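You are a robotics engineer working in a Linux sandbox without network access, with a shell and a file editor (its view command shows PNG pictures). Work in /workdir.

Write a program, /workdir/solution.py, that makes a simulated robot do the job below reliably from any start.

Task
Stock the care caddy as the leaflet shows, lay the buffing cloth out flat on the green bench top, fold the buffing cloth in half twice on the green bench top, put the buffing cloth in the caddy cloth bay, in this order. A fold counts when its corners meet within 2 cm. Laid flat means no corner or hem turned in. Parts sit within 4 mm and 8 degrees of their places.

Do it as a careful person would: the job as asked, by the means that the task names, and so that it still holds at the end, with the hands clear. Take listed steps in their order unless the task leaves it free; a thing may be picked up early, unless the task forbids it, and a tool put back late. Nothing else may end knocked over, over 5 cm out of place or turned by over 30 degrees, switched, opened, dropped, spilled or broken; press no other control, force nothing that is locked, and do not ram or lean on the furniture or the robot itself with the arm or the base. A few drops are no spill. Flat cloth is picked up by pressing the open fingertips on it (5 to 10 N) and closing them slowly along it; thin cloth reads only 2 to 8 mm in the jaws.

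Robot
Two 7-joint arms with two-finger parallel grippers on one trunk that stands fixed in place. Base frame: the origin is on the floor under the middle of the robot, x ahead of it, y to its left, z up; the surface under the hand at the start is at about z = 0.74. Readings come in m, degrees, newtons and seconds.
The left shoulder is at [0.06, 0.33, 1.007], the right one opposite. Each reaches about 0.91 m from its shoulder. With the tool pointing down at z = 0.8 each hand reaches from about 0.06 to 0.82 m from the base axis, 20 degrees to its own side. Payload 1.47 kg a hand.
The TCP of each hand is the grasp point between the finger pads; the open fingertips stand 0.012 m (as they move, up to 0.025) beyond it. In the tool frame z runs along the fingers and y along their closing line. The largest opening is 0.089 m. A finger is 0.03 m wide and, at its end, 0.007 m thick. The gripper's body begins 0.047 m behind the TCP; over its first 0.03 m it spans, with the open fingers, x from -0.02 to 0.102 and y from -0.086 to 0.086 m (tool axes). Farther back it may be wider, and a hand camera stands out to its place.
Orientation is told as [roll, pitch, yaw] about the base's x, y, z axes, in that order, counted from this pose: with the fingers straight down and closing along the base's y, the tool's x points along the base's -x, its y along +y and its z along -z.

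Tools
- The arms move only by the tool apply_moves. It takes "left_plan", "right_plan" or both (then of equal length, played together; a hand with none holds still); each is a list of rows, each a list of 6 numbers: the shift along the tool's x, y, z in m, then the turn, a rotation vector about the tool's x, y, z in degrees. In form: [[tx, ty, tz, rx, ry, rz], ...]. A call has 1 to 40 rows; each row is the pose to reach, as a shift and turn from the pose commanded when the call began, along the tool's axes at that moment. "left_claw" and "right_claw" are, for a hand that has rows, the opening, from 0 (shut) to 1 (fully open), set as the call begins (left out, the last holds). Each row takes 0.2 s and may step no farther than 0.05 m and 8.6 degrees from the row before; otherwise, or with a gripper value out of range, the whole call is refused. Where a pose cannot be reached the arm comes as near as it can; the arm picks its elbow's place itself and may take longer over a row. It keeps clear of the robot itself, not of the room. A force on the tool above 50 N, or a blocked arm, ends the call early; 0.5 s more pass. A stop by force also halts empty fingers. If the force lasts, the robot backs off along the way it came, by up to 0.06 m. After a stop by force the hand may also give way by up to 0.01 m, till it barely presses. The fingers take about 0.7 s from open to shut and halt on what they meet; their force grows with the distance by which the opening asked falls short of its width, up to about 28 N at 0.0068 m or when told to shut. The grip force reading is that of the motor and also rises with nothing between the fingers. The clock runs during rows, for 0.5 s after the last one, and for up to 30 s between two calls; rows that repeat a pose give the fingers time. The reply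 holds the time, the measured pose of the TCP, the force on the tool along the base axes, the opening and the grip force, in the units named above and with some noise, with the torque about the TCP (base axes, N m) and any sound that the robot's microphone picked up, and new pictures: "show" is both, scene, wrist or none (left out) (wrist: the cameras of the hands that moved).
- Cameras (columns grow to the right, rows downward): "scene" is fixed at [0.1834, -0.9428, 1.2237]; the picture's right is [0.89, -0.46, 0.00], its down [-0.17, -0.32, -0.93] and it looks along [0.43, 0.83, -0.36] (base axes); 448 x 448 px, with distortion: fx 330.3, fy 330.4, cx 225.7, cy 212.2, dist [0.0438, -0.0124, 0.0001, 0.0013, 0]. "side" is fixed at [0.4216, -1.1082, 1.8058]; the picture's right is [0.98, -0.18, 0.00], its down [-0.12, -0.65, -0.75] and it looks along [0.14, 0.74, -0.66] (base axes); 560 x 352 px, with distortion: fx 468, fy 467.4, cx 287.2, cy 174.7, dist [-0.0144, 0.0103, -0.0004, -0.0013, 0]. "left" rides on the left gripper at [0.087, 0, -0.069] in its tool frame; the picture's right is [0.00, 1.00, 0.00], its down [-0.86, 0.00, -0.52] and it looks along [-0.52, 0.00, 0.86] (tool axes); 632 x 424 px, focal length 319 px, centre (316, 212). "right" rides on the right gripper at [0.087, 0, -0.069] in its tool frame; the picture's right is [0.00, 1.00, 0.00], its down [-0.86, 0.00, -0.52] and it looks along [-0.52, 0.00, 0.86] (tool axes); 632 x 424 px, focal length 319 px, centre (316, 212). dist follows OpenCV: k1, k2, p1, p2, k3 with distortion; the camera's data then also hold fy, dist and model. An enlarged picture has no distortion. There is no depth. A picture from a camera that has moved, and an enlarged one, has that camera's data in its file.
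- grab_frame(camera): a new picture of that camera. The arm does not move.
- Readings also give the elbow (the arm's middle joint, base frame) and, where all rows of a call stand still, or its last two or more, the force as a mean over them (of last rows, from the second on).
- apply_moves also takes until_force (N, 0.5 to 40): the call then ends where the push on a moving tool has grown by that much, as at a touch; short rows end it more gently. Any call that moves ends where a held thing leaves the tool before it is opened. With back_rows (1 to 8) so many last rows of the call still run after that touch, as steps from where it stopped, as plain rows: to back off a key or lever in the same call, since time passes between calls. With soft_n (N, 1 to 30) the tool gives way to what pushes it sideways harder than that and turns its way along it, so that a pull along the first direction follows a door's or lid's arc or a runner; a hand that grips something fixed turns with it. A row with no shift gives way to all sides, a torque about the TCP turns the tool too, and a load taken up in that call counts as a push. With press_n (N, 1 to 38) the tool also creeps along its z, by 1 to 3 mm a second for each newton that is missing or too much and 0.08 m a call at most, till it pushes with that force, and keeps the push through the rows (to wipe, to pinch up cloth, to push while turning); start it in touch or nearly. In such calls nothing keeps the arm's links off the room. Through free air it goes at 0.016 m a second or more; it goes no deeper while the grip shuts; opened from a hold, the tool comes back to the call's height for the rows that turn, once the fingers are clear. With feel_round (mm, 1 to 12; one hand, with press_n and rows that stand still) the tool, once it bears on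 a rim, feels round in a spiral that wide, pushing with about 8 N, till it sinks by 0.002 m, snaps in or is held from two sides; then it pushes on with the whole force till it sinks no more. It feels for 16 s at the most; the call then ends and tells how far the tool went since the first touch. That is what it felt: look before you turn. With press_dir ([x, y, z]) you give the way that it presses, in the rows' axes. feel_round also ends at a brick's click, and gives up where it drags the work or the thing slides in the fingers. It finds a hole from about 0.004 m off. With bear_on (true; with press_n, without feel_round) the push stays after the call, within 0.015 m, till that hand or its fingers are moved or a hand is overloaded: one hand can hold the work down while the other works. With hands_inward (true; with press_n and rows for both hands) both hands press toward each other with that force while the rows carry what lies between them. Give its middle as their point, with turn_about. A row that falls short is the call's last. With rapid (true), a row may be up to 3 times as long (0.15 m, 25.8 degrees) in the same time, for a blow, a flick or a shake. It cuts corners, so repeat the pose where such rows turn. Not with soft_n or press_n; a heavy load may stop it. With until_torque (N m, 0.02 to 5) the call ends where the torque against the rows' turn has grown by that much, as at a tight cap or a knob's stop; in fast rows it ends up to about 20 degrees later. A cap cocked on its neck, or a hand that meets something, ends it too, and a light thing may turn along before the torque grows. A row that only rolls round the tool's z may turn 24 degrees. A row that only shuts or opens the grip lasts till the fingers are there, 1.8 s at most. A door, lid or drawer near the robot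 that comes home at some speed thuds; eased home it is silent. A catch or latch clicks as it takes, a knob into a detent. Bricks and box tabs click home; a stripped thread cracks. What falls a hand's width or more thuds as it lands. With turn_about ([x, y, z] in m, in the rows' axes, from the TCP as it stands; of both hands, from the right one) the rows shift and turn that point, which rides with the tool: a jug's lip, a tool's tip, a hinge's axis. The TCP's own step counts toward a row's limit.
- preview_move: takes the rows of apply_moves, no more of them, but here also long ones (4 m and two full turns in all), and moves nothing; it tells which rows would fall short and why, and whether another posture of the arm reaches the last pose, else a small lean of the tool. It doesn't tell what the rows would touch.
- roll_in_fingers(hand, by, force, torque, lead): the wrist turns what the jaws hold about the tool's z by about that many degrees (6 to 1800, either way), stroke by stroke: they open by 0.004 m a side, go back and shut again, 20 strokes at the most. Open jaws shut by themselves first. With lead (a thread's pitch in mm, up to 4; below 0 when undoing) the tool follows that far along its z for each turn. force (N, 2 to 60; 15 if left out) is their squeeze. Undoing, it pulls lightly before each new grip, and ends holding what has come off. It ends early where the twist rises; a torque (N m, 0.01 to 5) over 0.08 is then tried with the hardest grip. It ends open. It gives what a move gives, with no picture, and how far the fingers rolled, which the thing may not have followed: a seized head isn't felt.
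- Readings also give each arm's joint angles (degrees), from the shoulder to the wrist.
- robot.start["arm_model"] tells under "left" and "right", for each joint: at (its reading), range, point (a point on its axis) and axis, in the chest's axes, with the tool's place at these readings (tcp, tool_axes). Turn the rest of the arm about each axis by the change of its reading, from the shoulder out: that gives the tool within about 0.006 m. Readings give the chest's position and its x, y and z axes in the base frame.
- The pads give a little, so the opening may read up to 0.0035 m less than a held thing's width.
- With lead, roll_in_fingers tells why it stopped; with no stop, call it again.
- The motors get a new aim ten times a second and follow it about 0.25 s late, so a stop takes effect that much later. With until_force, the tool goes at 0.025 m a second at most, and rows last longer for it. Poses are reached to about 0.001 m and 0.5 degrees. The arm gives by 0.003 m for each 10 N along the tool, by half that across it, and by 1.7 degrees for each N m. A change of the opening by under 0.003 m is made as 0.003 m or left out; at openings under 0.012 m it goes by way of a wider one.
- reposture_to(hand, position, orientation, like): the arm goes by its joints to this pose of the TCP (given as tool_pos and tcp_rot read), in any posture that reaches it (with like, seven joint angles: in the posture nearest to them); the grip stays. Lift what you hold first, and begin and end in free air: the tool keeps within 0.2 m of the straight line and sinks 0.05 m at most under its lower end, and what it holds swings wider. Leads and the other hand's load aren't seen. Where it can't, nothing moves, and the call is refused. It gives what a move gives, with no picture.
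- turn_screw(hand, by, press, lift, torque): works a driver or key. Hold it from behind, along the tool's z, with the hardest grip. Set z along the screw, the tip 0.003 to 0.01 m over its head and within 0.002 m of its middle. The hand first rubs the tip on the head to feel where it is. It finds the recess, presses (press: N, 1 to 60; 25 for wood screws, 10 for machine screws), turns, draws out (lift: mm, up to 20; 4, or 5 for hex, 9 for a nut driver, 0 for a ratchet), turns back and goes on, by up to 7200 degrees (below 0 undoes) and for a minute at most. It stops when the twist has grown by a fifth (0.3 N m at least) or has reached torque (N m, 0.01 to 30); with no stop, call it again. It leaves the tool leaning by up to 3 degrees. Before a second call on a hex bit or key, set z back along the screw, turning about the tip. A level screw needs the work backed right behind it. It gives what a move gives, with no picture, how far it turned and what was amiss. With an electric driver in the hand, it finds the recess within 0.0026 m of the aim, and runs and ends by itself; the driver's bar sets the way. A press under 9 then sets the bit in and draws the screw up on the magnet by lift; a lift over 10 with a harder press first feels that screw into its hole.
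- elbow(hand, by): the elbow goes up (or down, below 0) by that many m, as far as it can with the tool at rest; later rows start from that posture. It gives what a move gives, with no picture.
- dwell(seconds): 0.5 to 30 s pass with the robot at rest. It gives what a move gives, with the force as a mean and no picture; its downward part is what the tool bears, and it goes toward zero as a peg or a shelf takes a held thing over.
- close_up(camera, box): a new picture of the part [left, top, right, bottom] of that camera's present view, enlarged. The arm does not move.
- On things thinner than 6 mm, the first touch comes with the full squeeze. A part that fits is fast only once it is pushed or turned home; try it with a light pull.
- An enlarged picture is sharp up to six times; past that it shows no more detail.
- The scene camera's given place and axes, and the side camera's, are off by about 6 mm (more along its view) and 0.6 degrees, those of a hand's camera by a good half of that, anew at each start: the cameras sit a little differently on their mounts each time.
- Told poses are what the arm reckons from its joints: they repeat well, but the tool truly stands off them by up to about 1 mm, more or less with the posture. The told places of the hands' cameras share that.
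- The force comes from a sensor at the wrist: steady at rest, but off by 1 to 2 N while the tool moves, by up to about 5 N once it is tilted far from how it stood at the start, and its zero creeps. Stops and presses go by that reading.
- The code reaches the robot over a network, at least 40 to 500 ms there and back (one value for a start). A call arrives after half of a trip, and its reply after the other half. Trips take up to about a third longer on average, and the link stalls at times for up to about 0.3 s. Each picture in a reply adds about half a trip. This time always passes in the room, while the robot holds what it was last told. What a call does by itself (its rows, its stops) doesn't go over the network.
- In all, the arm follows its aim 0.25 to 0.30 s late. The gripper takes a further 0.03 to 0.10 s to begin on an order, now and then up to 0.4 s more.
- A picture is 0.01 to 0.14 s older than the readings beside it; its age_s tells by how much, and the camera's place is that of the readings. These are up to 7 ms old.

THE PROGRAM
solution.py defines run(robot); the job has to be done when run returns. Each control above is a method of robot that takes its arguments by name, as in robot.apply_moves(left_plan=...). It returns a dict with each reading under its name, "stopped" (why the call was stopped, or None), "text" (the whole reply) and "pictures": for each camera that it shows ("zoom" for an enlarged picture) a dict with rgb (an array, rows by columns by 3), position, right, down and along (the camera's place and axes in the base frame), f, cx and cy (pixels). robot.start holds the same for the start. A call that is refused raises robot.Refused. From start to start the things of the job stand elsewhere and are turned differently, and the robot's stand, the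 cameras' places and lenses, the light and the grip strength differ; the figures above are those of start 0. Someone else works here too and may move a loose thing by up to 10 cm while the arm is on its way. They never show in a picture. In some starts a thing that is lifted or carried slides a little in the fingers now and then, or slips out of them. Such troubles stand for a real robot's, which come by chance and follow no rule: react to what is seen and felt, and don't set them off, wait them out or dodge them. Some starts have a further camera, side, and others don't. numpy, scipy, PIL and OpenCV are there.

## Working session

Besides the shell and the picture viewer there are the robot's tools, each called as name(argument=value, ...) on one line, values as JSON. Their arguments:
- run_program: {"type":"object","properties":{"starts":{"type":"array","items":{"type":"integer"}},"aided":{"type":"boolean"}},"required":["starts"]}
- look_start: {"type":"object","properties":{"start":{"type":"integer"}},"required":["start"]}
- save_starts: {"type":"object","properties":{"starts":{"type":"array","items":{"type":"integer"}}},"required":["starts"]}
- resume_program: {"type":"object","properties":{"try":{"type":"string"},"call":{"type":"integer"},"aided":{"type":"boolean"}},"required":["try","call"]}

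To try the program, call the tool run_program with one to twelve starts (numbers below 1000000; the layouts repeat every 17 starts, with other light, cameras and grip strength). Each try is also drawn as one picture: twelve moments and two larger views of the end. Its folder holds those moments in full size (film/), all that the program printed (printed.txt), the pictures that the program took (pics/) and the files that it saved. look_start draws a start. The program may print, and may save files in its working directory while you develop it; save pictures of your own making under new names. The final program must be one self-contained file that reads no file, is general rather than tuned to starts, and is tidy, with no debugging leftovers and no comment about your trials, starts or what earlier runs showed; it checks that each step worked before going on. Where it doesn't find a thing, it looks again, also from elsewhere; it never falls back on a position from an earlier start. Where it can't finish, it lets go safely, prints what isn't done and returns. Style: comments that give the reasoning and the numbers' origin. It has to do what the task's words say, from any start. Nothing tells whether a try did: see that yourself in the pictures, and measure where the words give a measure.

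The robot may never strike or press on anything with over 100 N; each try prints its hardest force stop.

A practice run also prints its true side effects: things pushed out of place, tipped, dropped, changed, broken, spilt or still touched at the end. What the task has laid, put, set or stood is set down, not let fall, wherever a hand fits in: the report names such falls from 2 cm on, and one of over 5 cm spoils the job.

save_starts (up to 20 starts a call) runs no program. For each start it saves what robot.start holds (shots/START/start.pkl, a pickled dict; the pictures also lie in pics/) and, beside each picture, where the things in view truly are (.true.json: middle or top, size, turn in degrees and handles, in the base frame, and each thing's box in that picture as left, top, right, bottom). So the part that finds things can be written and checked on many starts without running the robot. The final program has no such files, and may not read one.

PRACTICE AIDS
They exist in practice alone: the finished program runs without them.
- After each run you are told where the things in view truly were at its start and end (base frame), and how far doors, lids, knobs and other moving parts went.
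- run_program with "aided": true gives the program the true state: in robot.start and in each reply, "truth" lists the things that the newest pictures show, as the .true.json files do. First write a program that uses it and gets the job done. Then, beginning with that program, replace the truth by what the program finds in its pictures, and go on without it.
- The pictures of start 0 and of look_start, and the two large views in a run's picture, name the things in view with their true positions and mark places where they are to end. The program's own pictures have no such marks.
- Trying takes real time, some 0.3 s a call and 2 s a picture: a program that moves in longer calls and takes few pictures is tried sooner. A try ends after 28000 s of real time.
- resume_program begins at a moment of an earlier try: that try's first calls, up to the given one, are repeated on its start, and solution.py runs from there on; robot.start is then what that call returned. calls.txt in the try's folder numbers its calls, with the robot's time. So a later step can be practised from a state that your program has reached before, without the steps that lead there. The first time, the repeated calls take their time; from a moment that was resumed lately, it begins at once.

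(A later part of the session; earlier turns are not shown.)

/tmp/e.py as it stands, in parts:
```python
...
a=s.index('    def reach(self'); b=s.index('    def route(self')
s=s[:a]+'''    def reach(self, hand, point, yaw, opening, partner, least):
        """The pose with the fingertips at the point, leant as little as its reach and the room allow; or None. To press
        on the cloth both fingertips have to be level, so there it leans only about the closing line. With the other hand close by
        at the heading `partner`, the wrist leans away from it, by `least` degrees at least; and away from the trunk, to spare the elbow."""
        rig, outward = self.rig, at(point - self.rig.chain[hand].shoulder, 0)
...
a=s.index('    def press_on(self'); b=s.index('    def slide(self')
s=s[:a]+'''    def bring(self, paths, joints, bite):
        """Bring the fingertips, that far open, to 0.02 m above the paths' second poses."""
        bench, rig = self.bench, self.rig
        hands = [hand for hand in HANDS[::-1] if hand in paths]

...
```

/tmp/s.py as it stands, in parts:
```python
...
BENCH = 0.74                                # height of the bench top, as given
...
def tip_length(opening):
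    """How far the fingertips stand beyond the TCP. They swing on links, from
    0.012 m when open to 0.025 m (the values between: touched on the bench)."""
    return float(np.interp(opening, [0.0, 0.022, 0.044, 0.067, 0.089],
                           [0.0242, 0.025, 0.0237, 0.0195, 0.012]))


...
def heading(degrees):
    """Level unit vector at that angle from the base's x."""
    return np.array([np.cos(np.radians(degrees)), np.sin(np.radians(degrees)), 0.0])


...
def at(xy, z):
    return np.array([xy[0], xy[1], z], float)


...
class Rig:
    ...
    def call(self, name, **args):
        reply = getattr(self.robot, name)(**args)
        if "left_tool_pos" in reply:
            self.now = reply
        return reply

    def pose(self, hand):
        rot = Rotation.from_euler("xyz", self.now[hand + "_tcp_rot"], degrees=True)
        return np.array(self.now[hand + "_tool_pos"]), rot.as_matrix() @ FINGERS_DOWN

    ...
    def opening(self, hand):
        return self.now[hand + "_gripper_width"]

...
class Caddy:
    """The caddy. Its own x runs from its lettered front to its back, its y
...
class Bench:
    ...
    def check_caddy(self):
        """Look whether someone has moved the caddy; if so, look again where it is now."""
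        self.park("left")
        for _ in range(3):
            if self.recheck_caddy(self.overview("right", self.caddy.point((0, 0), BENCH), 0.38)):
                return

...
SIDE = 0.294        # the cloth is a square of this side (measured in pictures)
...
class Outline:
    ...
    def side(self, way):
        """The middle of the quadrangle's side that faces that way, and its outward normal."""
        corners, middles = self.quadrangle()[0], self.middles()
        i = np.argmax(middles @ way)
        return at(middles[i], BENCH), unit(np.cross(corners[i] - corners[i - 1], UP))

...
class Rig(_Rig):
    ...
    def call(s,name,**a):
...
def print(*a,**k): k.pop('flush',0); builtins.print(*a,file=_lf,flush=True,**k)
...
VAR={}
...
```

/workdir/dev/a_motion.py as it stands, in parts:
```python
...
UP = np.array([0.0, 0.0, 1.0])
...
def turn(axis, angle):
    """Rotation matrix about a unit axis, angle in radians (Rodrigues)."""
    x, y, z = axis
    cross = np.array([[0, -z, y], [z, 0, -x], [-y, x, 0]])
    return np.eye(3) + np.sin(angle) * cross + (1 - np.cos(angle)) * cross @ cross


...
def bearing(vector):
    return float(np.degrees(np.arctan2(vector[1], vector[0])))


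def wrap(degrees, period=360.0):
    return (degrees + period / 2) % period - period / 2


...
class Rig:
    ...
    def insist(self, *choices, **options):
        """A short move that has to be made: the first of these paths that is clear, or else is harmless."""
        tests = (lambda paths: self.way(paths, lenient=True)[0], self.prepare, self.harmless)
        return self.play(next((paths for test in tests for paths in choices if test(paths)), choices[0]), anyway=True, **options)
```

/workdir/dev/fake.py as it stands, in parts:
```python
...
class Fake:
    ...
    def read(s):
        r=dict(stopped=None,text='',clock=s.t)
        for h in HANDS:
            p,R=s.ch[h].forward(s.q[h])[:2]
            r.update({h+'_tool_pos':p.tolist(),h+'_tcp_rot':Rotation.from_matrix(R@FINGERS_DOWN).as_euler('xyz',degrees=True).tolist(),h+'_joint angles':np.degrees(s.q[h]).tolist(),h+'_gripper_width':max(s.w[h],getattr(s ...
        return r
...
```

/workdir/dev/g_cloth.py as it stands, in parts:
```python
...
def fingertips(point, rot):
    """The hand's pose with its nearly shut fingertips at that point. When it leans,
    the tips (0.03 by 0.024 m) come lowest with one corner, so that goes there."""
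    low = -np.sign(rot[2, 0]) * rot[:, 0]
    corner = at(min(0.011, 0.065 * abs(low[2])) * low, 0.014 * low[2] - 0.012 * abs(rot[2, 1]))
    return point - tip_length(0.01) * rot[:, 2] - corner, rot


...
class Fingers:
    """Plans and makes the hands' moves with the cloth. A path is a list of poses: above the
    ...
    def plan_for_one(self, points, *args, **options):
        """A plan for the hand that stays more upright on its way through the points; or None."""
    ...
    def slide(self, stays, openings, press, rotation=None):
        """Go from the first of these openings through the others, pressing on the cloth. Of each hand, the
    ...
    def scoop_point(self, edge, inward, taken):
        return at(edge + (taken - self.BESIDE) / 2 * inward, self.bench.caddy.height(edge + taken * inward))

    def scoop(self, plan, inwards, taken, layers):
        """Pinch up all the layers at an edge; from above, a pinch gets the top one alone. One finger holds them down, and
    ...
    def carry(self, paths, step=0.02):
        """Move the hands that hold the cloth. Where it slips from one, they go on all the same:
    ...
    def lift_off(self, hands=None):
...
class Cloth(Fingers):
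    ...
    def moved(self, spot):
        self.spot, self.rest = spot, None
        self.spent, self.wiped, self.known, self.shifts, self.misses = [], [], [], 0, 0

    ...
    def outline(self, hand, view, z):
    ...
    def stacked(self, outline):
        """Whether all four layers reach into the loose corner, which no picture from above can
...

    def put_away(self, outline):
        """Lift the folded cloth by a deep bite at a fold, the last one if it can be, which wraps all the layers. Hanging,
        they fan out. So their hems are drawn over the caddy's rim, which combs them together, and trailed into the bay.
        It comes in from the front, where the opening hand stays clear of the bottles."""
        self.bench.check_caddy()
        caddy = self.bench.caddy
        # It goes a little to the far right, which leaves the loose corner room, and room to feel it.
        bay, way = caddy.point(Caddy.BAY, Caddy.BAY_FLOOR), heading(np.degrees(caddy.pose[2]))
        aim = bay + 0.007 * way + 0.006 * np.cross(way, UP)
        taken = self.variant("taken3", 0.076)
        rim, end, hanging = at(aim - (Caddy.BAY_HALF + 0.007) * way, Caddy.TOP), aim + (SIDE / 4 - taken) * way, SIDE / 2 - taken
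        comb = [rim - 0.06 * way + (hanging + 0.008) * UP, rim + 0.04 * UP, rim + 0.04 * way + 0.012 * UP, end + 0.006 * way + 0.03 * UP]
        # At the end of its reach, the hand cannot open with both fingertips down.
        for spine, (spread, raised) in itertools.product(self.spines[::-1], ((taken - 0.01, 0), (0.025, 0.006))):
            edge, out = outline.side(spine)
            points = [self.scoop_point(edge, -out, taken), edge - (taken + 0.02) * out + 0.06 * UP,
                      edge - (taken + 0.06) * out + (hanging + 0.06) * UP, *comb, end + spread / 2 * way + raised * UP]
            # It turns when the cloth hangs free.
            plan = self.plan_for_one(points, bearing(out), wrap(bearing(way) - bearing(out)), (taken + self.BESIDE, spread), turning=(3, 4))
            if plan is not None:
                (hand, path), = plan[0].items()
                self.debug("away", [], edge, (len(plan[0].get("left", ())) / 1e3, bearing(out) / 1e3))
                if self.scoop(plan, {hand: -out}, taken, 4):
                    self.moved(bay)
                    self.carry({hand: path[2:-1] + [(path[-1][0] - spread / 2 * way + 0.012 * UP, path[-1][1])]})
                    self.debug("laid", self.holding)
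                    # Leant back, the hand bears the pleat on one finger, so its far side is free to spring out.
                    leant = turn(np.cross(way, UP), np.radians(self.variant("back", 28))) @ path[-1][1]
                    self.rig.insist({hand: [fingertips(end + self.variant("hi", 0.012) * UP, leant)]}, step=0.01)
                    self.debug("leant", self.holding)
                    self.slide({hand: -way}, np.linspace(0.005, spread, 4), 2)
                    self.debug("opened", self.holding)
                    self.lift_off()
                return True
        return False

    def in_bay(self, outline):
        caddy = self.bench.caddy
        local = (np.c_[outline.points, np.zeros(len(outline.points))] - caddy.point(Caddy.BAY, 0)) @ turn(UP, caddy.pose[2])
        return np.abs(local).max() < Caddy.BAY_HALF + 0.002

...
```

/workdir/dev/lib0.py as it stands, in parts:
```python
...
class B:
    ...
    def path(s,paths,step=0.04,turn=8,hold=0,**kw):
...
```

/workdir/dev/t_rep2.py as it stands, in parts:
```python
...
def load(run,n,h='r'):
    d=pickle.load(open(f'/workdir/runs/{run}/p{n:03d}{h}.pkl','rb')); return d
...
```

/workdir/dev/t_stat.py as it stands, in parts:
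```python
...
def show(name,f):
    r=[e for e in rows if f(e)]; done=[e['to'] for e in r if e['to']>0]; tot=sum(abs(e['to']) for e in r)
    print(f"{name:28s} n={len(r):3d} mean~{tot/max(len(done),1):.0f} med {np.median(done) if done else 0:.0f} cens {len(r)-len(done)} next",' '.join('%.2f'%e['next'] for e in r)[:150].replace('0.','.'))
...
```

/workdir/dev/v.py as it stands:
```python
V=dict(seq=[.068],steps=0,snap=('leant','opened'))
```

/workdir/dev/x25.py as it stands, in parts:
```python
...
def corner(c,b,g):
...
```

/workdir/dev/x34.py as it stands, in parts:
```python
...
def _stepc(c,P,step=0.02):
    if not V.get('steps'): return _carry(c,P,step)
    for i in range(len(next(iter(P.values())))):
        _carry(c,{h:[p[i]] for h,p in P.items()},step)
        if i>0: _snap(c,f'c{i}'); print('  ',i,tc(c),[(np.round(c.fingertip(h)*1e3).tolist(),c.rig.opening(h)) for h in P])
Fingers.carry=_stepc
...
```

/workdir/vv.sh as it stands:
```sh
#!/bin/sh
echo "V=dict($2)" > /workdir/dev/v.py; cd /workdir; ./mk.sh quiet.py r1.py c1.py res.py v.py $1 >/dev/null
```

View /workdir/v/a.png

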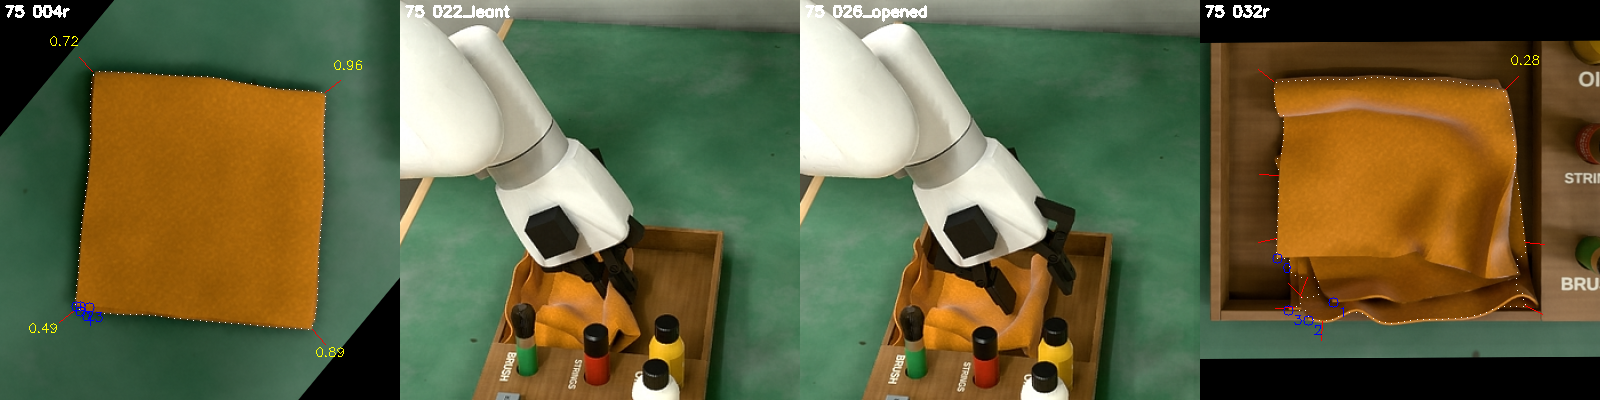

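```bash
cd /workdir/dev; cat > x35.py <<'E'
SNAP=V.get('snap',()); WRIST=V.get('wrist',()); VAR.update(V)
def tc(c):
    t=np.array(c.rig.truth['buffing cloth']['own_corners']); return np.round((t-[.346,.28,.74])*1e3).astype(int).tolist()
_slide=Fingers.slide
def _sl(c,stays,openings,press,rotation=None):
    for i in range(len(openings)-1):
        _slide(c,stays,openings[i:i+2],press,rotation); F=c.rig.now['right_wrist_force']; z=c.rig.pose('right')[0][2]+0
        if i%2==1 or i==0:
            p=c.rig.call('close_up',camera='right',box=[136,150,496,390])['pictures']['zoom']; pickle.dump(dict(pic=p),open(f'w{c.rig.n:03d}_s_r.pkl','wb'))
            print('   ',round(openings[i+1]*1e3),c.rig.opening('right'),F,round((z-tip_length(openings[i+1])-BENCH)*1e3,1),tc(c))
Fingers.slide=_sl
class Stop(Exception): pass
def _c(*a,**k): raise Stop()
def go(c,b,g):
    print(V); c.folds=2; c.spines=[heading(-90),heading(0)]; c.spot=at((0.42,0.2),BENCH); b.check_caddy=lambda:None
    Fingers.SCOOPS[4]=(V['press'],V.get('steep',0.035),0.005,0.02); Fingers.carry=_c
    o=show(c); print(tc(c))
    with contextlib.suppress(Stop): c.put_away(o)
E
cd ..; ./vv.sh "x35.py" "press=10,taken3=.068"
```

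```text
(no output)
```

resume_program(try="122_start75", call=312, aided=true)

```text
start 75: the program ran to its end; ended at 551 s after 23 calls; force stops 0; side effects: ck cloth is still touched; picture: runs/130_start75/film.png
truly, at the start (base frame, m): guitar polish bottle middle [0.365, -0.163, 0.796], turned -120.0 degrees; lemon oil bottle middle [0.333, -0.273, 0.789], turned 77.0 degrees; fret paste tin middle [0.32, 0.146, 0.753], turned -50.0 degrees; string cleaner stick middle [0.285, -0.28, 0.78], turned -107.0 degrees; fret eraser middle [0.343, -0.029, 0.754], turned 161.0 degrees; dusting brush middle [0.342, 0.026, 0.79], turned -79.0 degrees; buffing cloth middle [0.458, 0.246, 0.763], its own corners [[0.409, 0.25, 0.741], [0.428, 0.142, 0.741], [0.392, 0.236, 0.796], [0.547, 0.356, 0.741]], 23% lying open; green bench top top [0.678, 0.135, 0.74], turned 90.0 degrees; caddy cloth bay top [0.532, -0.036, 0.746], turned 90.0 degrees; care caddy middle [0.532, -0.102, 0.757], turned -90.0 degrees; care kit leaflet middle [0.841, -0.05, 0.873], turned -89.0 degrees
truly, at the end (base frame, m): guitar polish bottle middle [0.598, -0.23, 0.804], turned -121.0 degrees; lemon oil bottle middle [0.598, -0.162, 0.797], turned 136.0 degrees; fret paste tin middle [0.531, -0.231, 0.775], turned 43.0 degrees; string cleaner stick middle [0.536, -0.161, 0.788], turned 173.0 degrees; fret eraser middle [0.467, -0.229, 0.774], turned 90.0 degrees; dusting brush middle [0.473, -0.16, 0.798], turned -80.0 degrees; buffing cloth middle [0.4, 0.21, 0.748], its own corners [[0.349, 0.287, 0.749], [0.346, 0.286, 0.745], [0.349, 0.285, 0.743], [0.348, 0.28, 0.741]], 18% lying open; green bench top top [0.678, 0.135, 0.74], turned 90.0 degrees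; caddy cloth bay top [0.532, -0.036, 0.746], turned 90.0 degrees; care caddy middle [0.532, -0.102, 0.757], turned -90.0 degrees
```

```bash
cd /workdir; cat runs/130_start75/log.txt; ./vv.sh "x35.py" "press=22,taken3=.068"
```

```text
go 14:49:08
{'press': 10, 'taken3': 0.068}
#4 t=531 LOOK folds=2 open=0.25 whole=True bay=0 neat=1 sides [149, 147, 144, 150] stray 3 mid [413, 205] truth [[348, 283, 748], [344, 281, 745], [347, 281, 743], [346, 276, 741]] 0.26 0.755 apart 10
[[2, 3, 8], [-2, 1, 5], [1, 1, 3], [0, -4, 1]]
#4 t=531 away [487, 200, 740] [0, -6]
    66 0.0676 [2.6, -1.2, 7.6] 0.6 [[8, 4, 8], [5, 2, 5], [7, 1, 3], [6, -4, 1]]
    57 0.0578 [3.9, -1.0, 9.5] 1.2 [[11, 4, 8], [7, 2, 5], [9, 1, 3], [8, -4, 1]]
    38 0.0376 [4.2, -1.4, 10.7] 0.7 [[13, 4, 9], [10, 2, 5], [12, 1, 3], [11, -4, 1]]
    19 0.0201 [2.4, -1.1, 9.9] 1.3 [[12, 6, 8], [9, 4, 5], [12, 3, 3], [11, -1, 1]]
    0 0.0091 [2.6, -1.2, 10.0] 3.1 [[3, 7, 9], [0, 6, 5], [3, 5, 3], [2, 0, 1]]
#23 t=551 scoop r[424, 210, 743] yaw264 ln2 sw-3 F[1.8, -1.5, 10.9] w9.1
rt 36 21.199999999999932 14:49:43
```

resume_program(try="122_start75", call=312, aided=true)

```text
start 75: the program ran to its end; ended at 555 s after 23 calls; force stops 0; side effects: ck cloth is still touched; picture: runs/131_start75/film.png
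truly, at the start (base frame, m): guitar polish bottle middle [0.365, -0.163, 0.796], turned -120.0 degrees; lemon oil bottle middle [0.333, -0.273, 0.789], turned 77.0 degrees; fret paste tin middle [0.32, 0.146, 0.753], turned -50.0 degrees; string cleaner stick middle [0.285, -0.28, 0.78], turned -107.0 degrees; fret eraser middle [0.343, -0.029, 0.754], turned 161.0 degrees; dusting brush middle [0.342, 0.026, 0.79], turned -79.0 degrees; buffing cloth middle [0.458, 0.246, 0.763], its own corners [[0.409, 0.25, 0.741], [0.428, 0.142, 0.741], [0.392, 0.236, 0.796], [0.547, 0.356, 0.741]], 23% lying open; green bench top top [0.678, 0.135, 0.74], turned 90.0 degrees; caddy cloth bay top [0.532, -0.036, 0.746], turned 90.0 degrees; care caddy middle [0.532, -0.102, 0.757], turned -90.0 degrees; care kit leaflet middle [0.841, -0.05, 0.873], turned -89.0 degrees
truly, at the end (base frame, m): guitar polish bottle middle [0.598, -0.23, 0.804], turned -121.0 degrees; lemon oil bottle middle [0.598, -0.162, 0.797], turned 136.0 degrees; fret paste tin middle [0.531, -0.231, 0.775], turned 43.0 degrees; string cleaner stick middle [0.536, -0.161, 0.788], turned 173.0 degrees; fret eraser middle [0.467, -0.229, 0.774], turned 90.0 degrees; dusting brush middle [0.473, -0.16, 0.798], turned -80.0 degrees; buffing cloth middle [0.404, 0.213, 0.747], its own corners [[0.355, 0.29, 0.751], [0.352, 0.289, 0.745], [0.355, 0.289, 0.743], [0.354, 0.284, 0.741]], 19% lying open; green bench top top [0.678, 0.135, 0.74], turned 90.0 degrees; caddy cloth bay top [0.532, -0.036, 0.746], turned 90.0 degrees; care caddy middle [0.532, -0.102, 0.757], turned -90.0 degrees
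```

```bash
cd /workdir; cat runs/131_start75/log.txt; python3 - <<'E'
import pickle,glob
from PIL import Image
im=Image.new('RGB',(1800,480))
for j,r in enumerate((130,131)):
    for i,f in enumerate(sorted(glob.glob(f'runs/{r}_start75/w*_s_r.pkl'))):
        im.paste(Image.fromarray(pickle.load(open(f,'rb'))['pic']['rgb']).resize((360,240)),(360*i,240*j))
im.save('v/a.png')
E
```

```text
go 14:50:13
{'press': 22, 'taken3': 0.068}
#4 t=531 LOOK folds=2 open=0.25 whole=True bay=0 neat=1 sides [149, 147, 144, 150] stray 3 mid [414, 205] truth [[348, 283, 748], [344, 281, 745], [347, 281, 743], [346, 276, 741]] 0.26 0.755 apart 10
[[2, 3, 8], [-2, 1, 5], [1, 1, 3], [0, -4, 1]]
#4 t=531 away [488, 200, 740] [0, -6]
    66 0.0692 [4.6, -5.0, 22.8] -0.4 [[18, 4, 8], [14, 2, 5], [16, 1, 3], [15, -3, 1]]
    57 0.0597 [11.8, -3.5, 20.5] 0.3 [[22, 4, 8], [19, 2, 5], [21, 1, 3], [20, -4, 1]]
    38 0.0399 [11.1, -3.0, 21.6] 0.4 [[23, 4, 8], [19, 2, 5], [22, 1, 3], [21, -3, 1]]
    19 0.0213 [6.7, -1.7, 20.8] 0.7 [[19, 7, 9], [16, 5, 5], [19, 5, 3], [18, 0, 1]]
    0 0.0103 [5.1, -2.2, 23.1] 2.7 [[10, 10, 11], [6, 9, 5], [9, 9, 3], [8, 4, 1]]
#23 t=555 scoop r[428, 212, 742] yaw264 ln2 sw-3 F[5.4, -1.6, 21.7] w10.3
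rt 40 25.199999999999932 14:50:52
```

View /workdir/v/a.png

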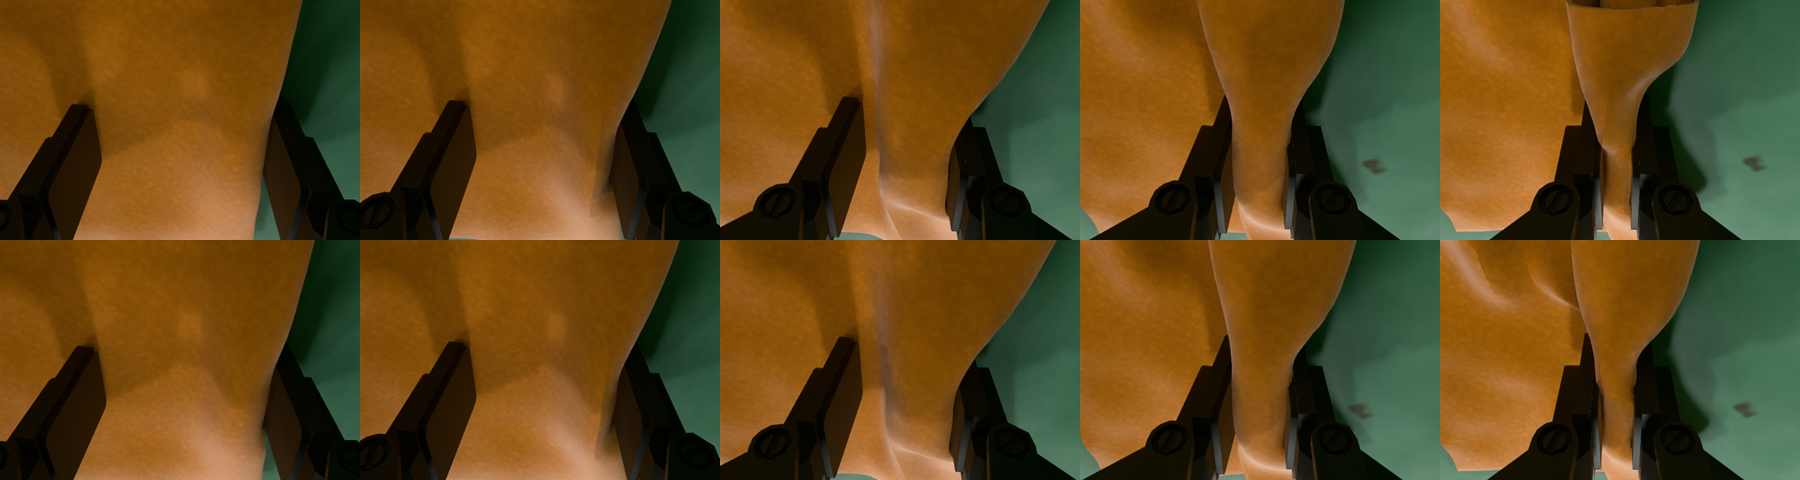

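```bash
cd /workdir; sed -i 's/if i>0: _snap/if 1: _snap/' dev/x34.py; ./vv.sh "x34.py" "seq=[.068],steps=1,snap=('leant','opened'),hi=.006"
```

```text
(no output)
```

resume_program(try="122_start75", call=312, aided=true)

```text
start 75: the program ran to its end; ended at 578 s after 45 calls; force stops 0; side effects: none; picture: runs/132_start75/film.png
truly, at the start (base frame, m): guitar polish bottle middle [0.365, -0.163, 0.796], turned -120.0 degrees; lemon oil bottle middle [0.333, -0.273, 0.789], turned 77.0 degrees; fret paste tin middle [0.32, 0.146, 0.753], turned -50.0 degrees; string cleaner stick middle [0.285, -0.28, 0.78], turned -107.0 degrees; fret eraser middle [0.343, -0.029, 0.754], turned 161.0 degrees; dusting brush middle [0.342, 0.026, 0.79], turned -79.0 degrees; buffing cloth middle [0.458, 0.246, 0.763], its own corners [[0.409, 0.25, 0.741], [0.428, 0.142, 0.741], [0.392, 0.236, 0.796], [0.547, 0.356, 0.741]], 23% lying open; green bench top top [0.678, 0.135, 0.74], turned 90.0 degrees; caddy cloth bay top [0.532, -0.036, 0.746], turned 90.0 degrees; care caddy middle [0.532, -0.102, 0.757], turned -90.0 degrees; care kit leaflet middle [0.841, -0.05, 0.873], turned -89.0 degrees
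truly, at the end (base frame, m): guitar polish bottle middle [0.598, -0.23, 0.804], turned -121.0 degrees; lemon oil bottle middle [0.598, -0.162, 0.797], turned 136.0 degrees; fret paste tin middle [0.531, -0.231, 0.775], turned 43.0 degrees; string cleaner stick middle [0.536, -0.161, 0.788], turned 173.0 degrees; fret eraser middle [0.467, -0.229, 0.774], turned 90.0 degrees; dusting brush middle [0.473, -0.16, 0.798], turned -80.0 degrees; buffing cloth middle [0.528, -0.045, 0.752], its own corners [[0.462, 0.026, 0.754], [0.46, 0.025, 0.752], [0.464, 0.025, 0.75], [0.457, 0.021, 0.747]], 24% lying open; green bench top top [0.678, 0.135, 0.74], turned 90.0 degrees; caddy cloth bay top [0.532, -0.036, 0.746], turned 90.0 degrees; care caddy middle [0.532, -0.102, 0.757], turned -90.0 degrees
```

resume_program(try="122_start75", call=312, aided=true)

```text
start 75: the program ran to its end; ended at 581 s after 45 calls; force stops 0; side effects: none; picture: runs/133_start75/film.png
truly, at the start (base frame, m): guitar polish bottle middle [0.365, -0.163, 0.796], turned -120.0 degrees; lemon oil bottle middle [0.333, -0.273, 0.789], turned 77.0 degrees; fret paste tin middle [0.32, 0.146, 0.753], turned -50.0 degrees; string cleaner stick middle [0.285, -0.28, 0.78], turned -107.0 degrees; fret eraser middle [0.343, -0.029, 0.754], turned 161.0 degrees; dusting brush middle [0.342, 0.026, 0.79], turned -79.0 degrees; buffing cloth middle [0.458, 0.246, 0.763], its own corners [[0.409, 0.25, 0.741], [0.428, 0.142, 0.741], [0.392, 0.236, 0.796], [0.547, 0.356, 0.741]], 23% lying open; green bench top top [0.678, 0.135, 0.74], turned 90.0 degrees; caddy cloth bay top [0.532, -0.036, 0.746], turned 90.0 degrees; care caddy middle [0.532, -0.102, 0.757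], turned -90.0 degrees; care kit leaflet middle [0.841, -0.05, 0.873], turned -89.0 degrees
truly, at the end (base frame, m): guitar polish bottle middle [0.598, -0.23, 0.804], turned -121.0 degrees; lemon oil bottle middle [0.598, -0.162, 0.797], turned 136.0 degrees; fret paste tin middle [0.531, -0.231, 0.775], turned 43.0 degrees; string cleaner stick middle [0.536, -0.161, 0.788], turned 173.0 degrees; fret eraser middle [0.467, -0.229, 0.774], turned 90.0 degrees; dusting brush middle [0.473, -0.16, 0.798], turned -80.0 degrees; buffing cloth middle [0.533, -0.046, 0.753], its own corners [[0.464, 0.027, 0.755], [0.466, 0.026, 0.753], [0.471, 0.026, 0.751], [0.459, 0.013, 0.747]], 24% lying open; green bench top top [0.678, 0.135, 0.74], turned 90.0 degrees; caddy cloth bay top [0.532, -0.036, 0.746], turned 90.0 degrees; care caddy middle [0.532, -0.102, 0.757], turned -90.0 degrees
```

```bash
cd /workdir; tail -n +6 runs/132_start75/log.txt | cut -c1-200; tail -n +6 runs/133_start75/log.txt| cut -c1-200; N=320 python3 dev/story.py 132/75:5:999 133/75:5:999
```

```text
#18 t=551 scoop r[423, 210, 743] yaw264 ln2 sw-2 F[2.7, -0.5, 9.5] w10.6
   0 [[0, 0, 7], [-2, -1, 5], [1, -2, 4], [0, -6, 1]] [([396.0, 207.0, 790.0], 0.0099)]
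   1 [[0, 0, 51], [17, 7, 45], [20, 6, 46], [38, 4, 41]] [([361.0, 214.0, 878.0], 0.0099)]
   2 [[0, 0, 33], [18, 12, 27], [20, 11, 29], [39, 12, 23]] [([378.0, -42.0, 861.0], 0.0099)]
   3 [[0, 0, 6], [12, 0, 2], [16, 0, 1], [36, 3, 1]] [([438.0, -42.0, 814.0], 0.0099)]
   4 [[0, 0, 11], [7, -1, 4], [13, -1, 2], [18, -4, 2]] [([477.0, -42.0, 785.0], 0.0099)]
   5 [[0, 0, 15], [-4, -1, 12], [-1, 0, 10], [-13, -7, 8]] [([550.0, -42.0, 776.0], 0.0099)]
   6 [[0, 0, 15], [-3, -1, 12], [0, 0, 10], [-6, -5, 7]] [([545.0, -42.0, 759.0], 0.0099)]
#33 t=565 laid r[545, -42, 759] yaw270 ln0 sw3 F[0.5, -0.5, 0.0] w9.9
#34 t=567 leant r[544, -42, 758] yaw270 ln28 sw15 F[-0.6, -0.8, 1.7] w4.9
#38 t=570 opened r[571, -42, 764] yaw270 ln28 sw14 F[0.5, -0.7, -0.2] w58.1
True
#45 t=577 LOOK folds=2 open=0.22 whole=True bay=1 neat=1 sides [130, 148, 138, 145] stray 11 mid [527, -49] truth [[462, 26, 754], [460, 25, 752], [464, 25, 750], [457, 21, 747]] 0.24 0.777 apart 10
[[0, 0, 14], [-2, -1, 12], [2, -1, 10], [-5, -5, 7]]
rt 82 47.299999999999955 14:53:44
#18 t=553 scoop r[423, 210, 743] yaw264 ln2 sw-2 F[2.1, -1.8, 11.3] w10.6
   0 [[0, 0, 7], [1, 0, 5], [5, -1, 3], [4, -6, 1]] [([397.0, 207.0, 791.0], 0.0103)]
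   1 [[0, 0, 53], [15, 1, 48], [17, 2, 52], [29, -17, 36]] [([359.0, 214.0, 878.0], 0.0103)]
   2 [[0, 0, 35], [15, 3, 30], [16, 3, 34], [32, -14, 19]] [([378.0, -43.0, 861.0], 0.0103)]
   3 [[0, 0, 3], [7, -3, 1], [16, -2, 4], [16, -18, 1]] [([439.0, -41.0, 814.0], 0.0103)]
   4 [[0, 0, 12], [5, 0, 7], [7, 0, 8], [6, -16, 1]] [([478.0, -43.0, 786.0], 0.0103)]
   5 [[0, 0, 15], [1, -1, 13], [6, -1, 11], [-6, -14, 7]] [([551.0, -42.0, 776.0], 0.0103)]
   6 [[0, 0, 15], [2, -1, 13], [7, -1, 10], [-5, -14, 7]] [([544.0, -42.0, 757.0], 0.0103)]
#33 t=567 laid r[544, -42, 757] yaw270 ln0 sw3 F[1.0, -0.3, 1.2] w10.3
#34 t=570 leant r[544, -42, 759] yaw270 ln28 sw16 F[0.6, -0.6, -0.2] w9.1
#38 t=573 opened r[571, -42, 764] yaw270 ln28 sw14 F[0.3, -0.7, -0.3] w58.5
True
#45 t=580 LOOK folds=2 open=0.23 whole=True bay=1 neat=1 sides [128, 149, 144, 146] stray 5 mid [533, -48] truth [[464, 27, 755], [466, 26, 753], [471, 26, 751], [459, 13, 747]] 0.24 0.773 apart 18
[[0, 0, 15], [2, -1, 13], [7, -1, 11], [-5, -14, 7]]
rt 85 50.299999999999955 14:55:32
20
```

View /workdir/v/a.png

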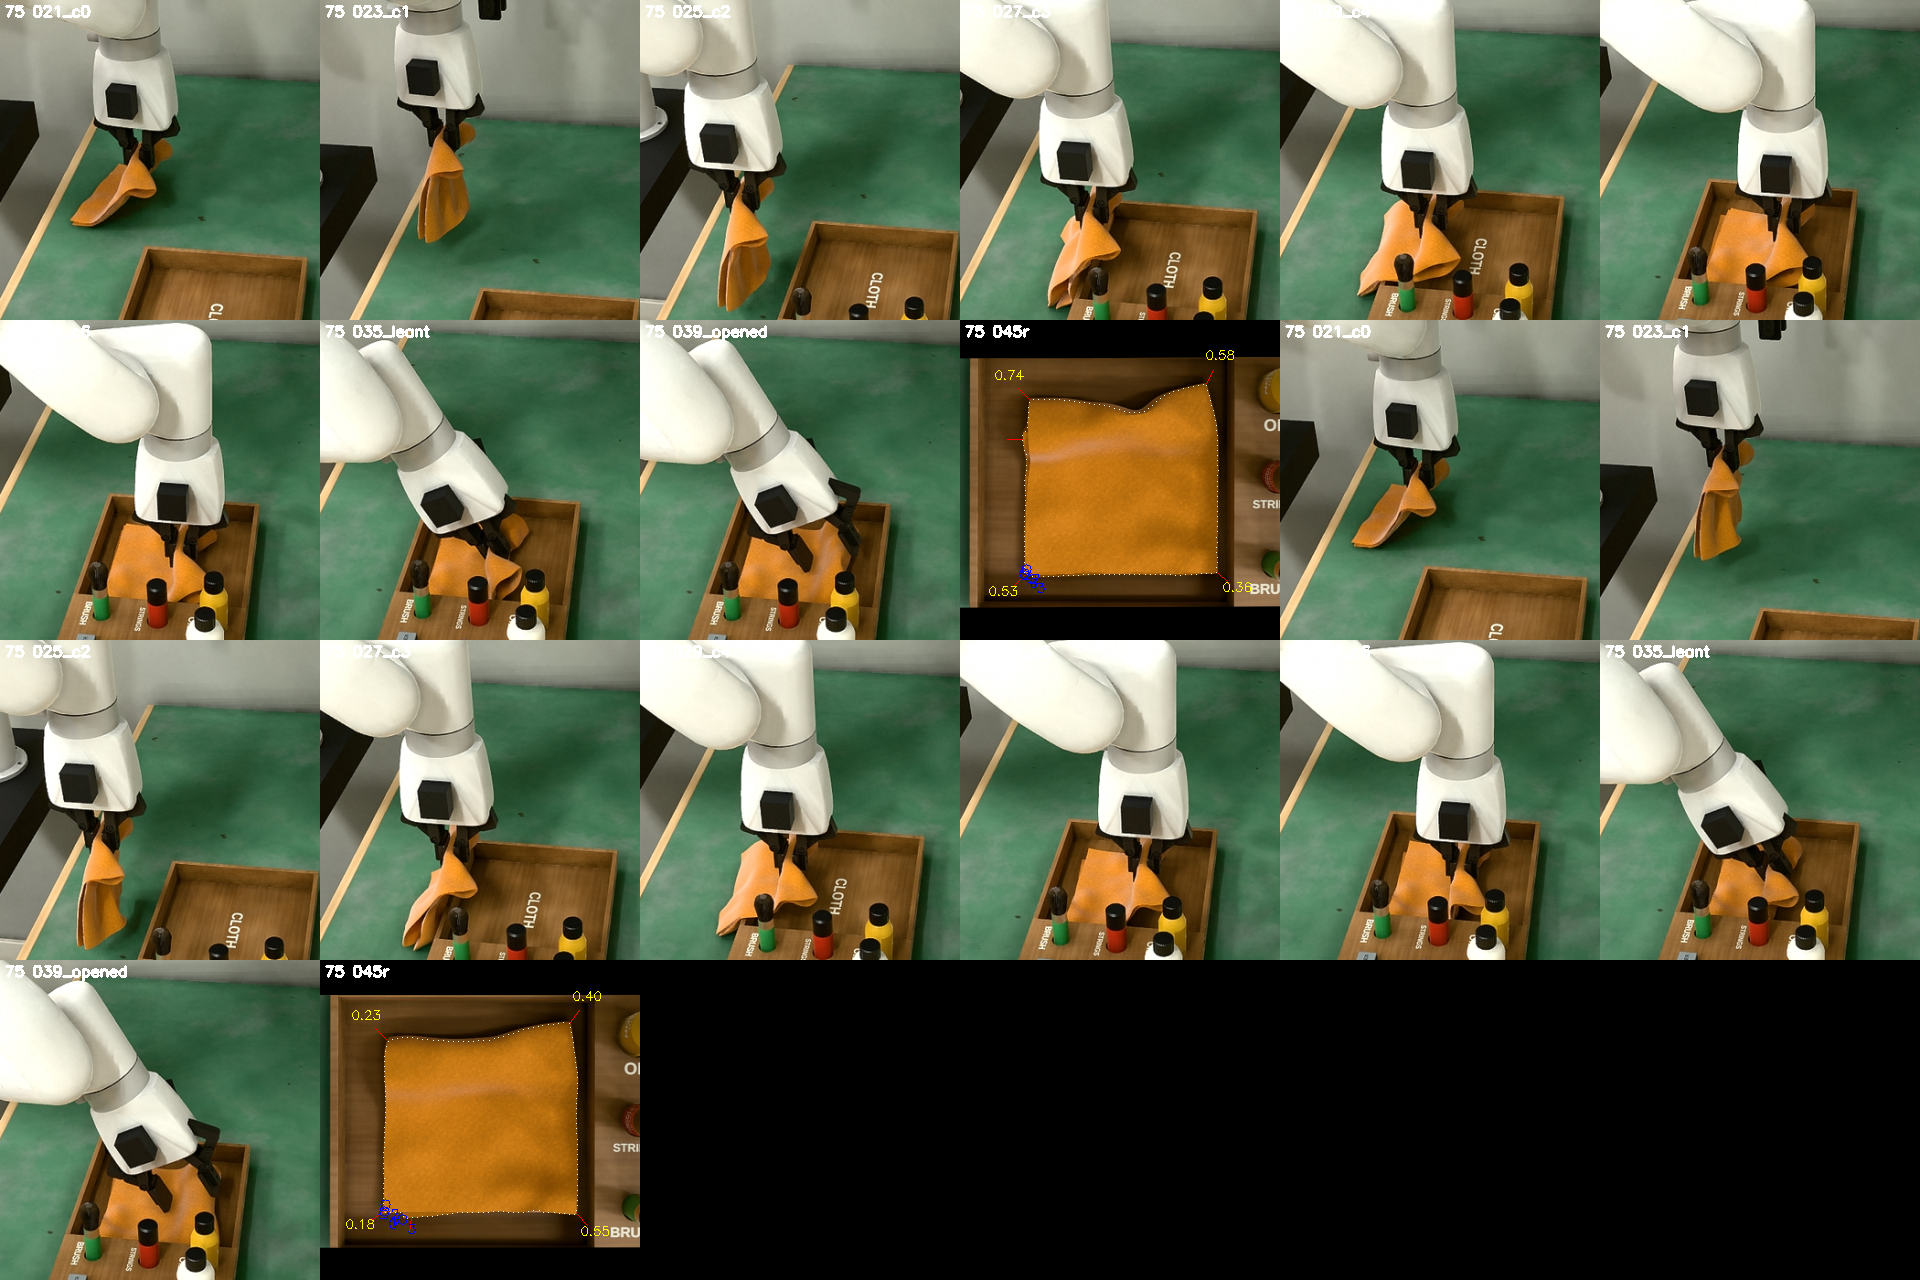

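```bash
cd /workdir/dev; python3 - <<'E'
s=open('g_cloth.py').read()
a=s.index('    def put_away(self, outline):'); b=s.index('    def in_bay(self, outline):')
s=s[:a]+'''    def put_away(self, outline):
        """Take the folded cloth by a deep bite at the fold that faces the caddy. Hanging, the layers would
        fan out. So it is slid in line with the bay, and trailed in over the rim as low as it can be."""
        self.bench.check_caddy()
        rig, caddy, taken = self.rig, self.bench.caddy, self.variant("taken3", 0.066)
        way = heading(np.degrees(caddy.pose[2]) - 90)
        # It goes 6 mm to the far right of the bay's middle, which leaves room to feel the loose corner.
        aim = caddy.point(Caddy.BAY, Caddy.BAY_FLOOR) + 0.006 * (way + np.cross(UP, way))
        rim, end = at(aim - (Caddy.BAY_HALF + 0.006) * way, Caddy.TOP), aim + (SIDE / 4 - taken) * way
        # Beside the jaws the pleat droops by some 0.025 m, which has to clear the rim.
        course = [rim - 0.03 * way + 0.025 * UP, rim + 0.015 * way + 0.025 * UP, rim + 0.045 * way + 0.012 * UP,
                  end + 0.006 * way + 0.028 * UP, end + 0.012 * UP]
        for spine in sorted(self.spines, key=lambda spine: -spine @ way):
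            edge, out = outline.side(spine)
            point = self.scoop_point(edge, -out, taken)
            held = at(edge - taken * out, point[2] + 0.01)
            in_line = at(rim + min((held - rim) @ way, -0.1) * way, BENCH + 0.012)
            plan = self.plan_for_one([point, held, in_line] + course, bearing(out), wrap(bearing(way) - bearing(out)),
                                     (taken + self.BESIDE, 0.02), turning=(2, 3))
            if plan is not None:
                (hand, path), = plan[0].items()
                self.debug("away", [], edge, (len(plan[0].get("left", ())) / 1e3, bearing(out) / 1e3))
                if self.scoop(plan, {hand: -out}, taken, 4):
                    self.moved(aim)
                    self.spines = [turn(UP, np.radians(bearing(way) - bearing(out))) @ spine for spine in self.spines]
                    self.carry({hand: path[2:]})
                    self.debug("laid", self.holding)
                    # Leant back, the hand opens clear of the bottles, and the pleat's far side is free to spring out.
                    leant = turn(np.cross(way, UP), np.radians(self.variant("back", 28))) @ path[-1][1]
                    rig.insist({hand: [fingertips(end + 0.006 * UP, leant)]}, step=0.01)
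                    self.slide({hand: -way}, np.linspace(0.005, 0.058, 4), 2)
                    self.lift_off()
                return True
        return False

'''+s[b:]
open('g_cloth.py','w').write(s)
E
grep -n "def insist" -A22 a_motion.py; cat >> x34.py <<'E'
_go2=go
def go(c,b,g):
    _go2(c,b,g); print('stacked',c.stacked(c.last))
_show=show
def show(c):
    c.last=_show(c); return c.last
E
cd ..; ./vv.sh "x34.py" "seq=[.066],steps=1"
```

```text
442:    def insist(self, *choices, **options):
443-        """A short move that has to be made: the first of these paths that is clear, or else is harmless."""
444-        tests = (lambda paths: self.way(paths, lenient=True)[0], self.prepare, self.harmless)
445-        return self.play(next((paths for test in tests for paths in choices if test(paths)), choices[0]), anyway=True, **options)
```

resume_program(try="122_start75", call=312, aided=true)

```text
start 75: the program ran to its end; ended at 588 s after 50 calls; force stops 0; side effects: none; picture: runs/134_start75/film.png
truly, at the start (base frame, m): guitar polish bottle middle [0.365, -0.163, 0.796], turned -120.0 degrees; lemon oil bottle middle [0.333, -0.273, 0.789], turned 77.0 degrees; fret paste tin middle [0.32, 0.146, 0.753], turned -50.0 degrees; string cleaner stick middle [0.285, -0.28, 0.78], turned -107.0 degrees; fret eraser middle [0.343, -0.029, 0.754], turned 161.0 degrees; dusting brush middle [0.342, 0.026, 0.79], turned -79.0 degrees; buffing cloth middle [0.458, 0.246, 0.763], its own corners [[0.409, 0.25, 0.741], [0.428, 0.142, 0.741], [0.392, 0.236, 0.796], [0.547, 0.356, 0.741]], 23% lying open; green bench top top [0.678, 0.135, 0.74], turned 90.0 degrees; caddy cloth bay top [0.532, -0.036, 0.746], turned 90.0 degrees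; care caddy middle [0.532, -0.102, 0.757], turned -90.0 degrees; care kit leaflet middle [0.841, -0.05, 0.873], turned -89.0 degrees
truly, at the end (base frame, m): guitar polish bottle middle [0.598, -0.23, 0.804], turned -121.0 degrees; lemon oil bottle middle [0.598, -0.162, 0.797], turned 136.0 degrees; fret paste tin middle [0.531, -0.231, 0.775], turned 43.0 degrees; string cleaner stick middle [0.536, -0.161, 0.788], turned 173.0 degrees; fret eraser middle [0.467, -0.229, 0.774], turned 90.0 degrees; dusting brush middle [0.473, -0.16, 0.798], turned -80.0 degrees; buffing cloth middle [0.539, -0.034, 0.754], its own corners [[0.469, 0.032, 0.754], [0.466, 0.031, 0.752], [0.468, 0.028, 0.75], [0.471, 0.029, 0.747]], 23% lying open; green bench top top [0.678, 0.135, 0.74], turned 90.0 degrees; caddy cloth bay top [0.532, -0.036, 0.746], turned 90.0 degrees; care caddy middle [0.532, -0.102, 0.757], turned -90.0 degrees; care kit leaflet middle [0.841, -0.05, 0.873], turned -89.0 degrees
```

```bash
cd /workdir; tail -n +5 runs/134_start75/log.txt | cut -c1-200;  N=320 python3 dev/story.py 134/75:5:999
```

```text
#4 t=531 away [406, 132, 740] [0, -92]
#17 t=550 scoop r[412, 199, 743] yaw178 ln2 sw-1 F[0.4, -3.0, 10.3] w7.6
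   0 [[0, 0, 9], [-3, -2, 5], [-1, -2, 3], [-2, -7, 1]] [([407.0, 196.0, 743.0], 0.0072)]
   1 [[0, 0, 8], [-4, -3, 5], [-1, -3, 3], [-2, -8, 1]] [([537.0, 199.0, 751.0], 0.0068)]
   2 [[0, 0, 7], [-3, -4, 5], [0, -5, 3], [0, -10, 1]] [([539.0, 88.0, 799.0], 0.0068)]
   3 [[0, 0, 5], [-3, -4, 4], [0, -5, 2], [0, -11, 1]] [([537.0, 43.0, 800.0], 0.0068)]
   4 [[0, 0, 20], [-2, -8, 11], [2, -10, 9], [5, -16, 4]] [([539.0, 13.0, 786.0], 0.0068)]
   5 [[0, 0, 15], [-2, -2, 13], [0, -4, 10], [3, -2, 7]] [([537.0, -56.0, 774.0], 0.0068)]
   6 [[0, 0, 14], [-4, -2, 12], [-2, -4, 10], [1, -4, 7]] [([538.0, -50.0, 757.0], 0.0068)]
#32 t=561 laid r[538, -50, 757] yaw180 ln0 sw0 F[0.1, -0.8, 0.0] w6.8
True
#41 t=571 LOOK folds=2 open=0.22 whole=True bay=1 neat=1 sides [114, 148, 136, 152] stray 17 mid [543, -31] truth [[469, 32, 755], [466, 30, 752], [468, 28, 750], [470, 29, 747]] 0.23 0.781 apart 9
[[0, 0, 15], [-3, -2, 12], [-1, -4, 10], [1, -3, 7]]
#50 t=588 felt [34, 24]
stacked True
rt 105 57.799999999999955 14:58:58
8
```

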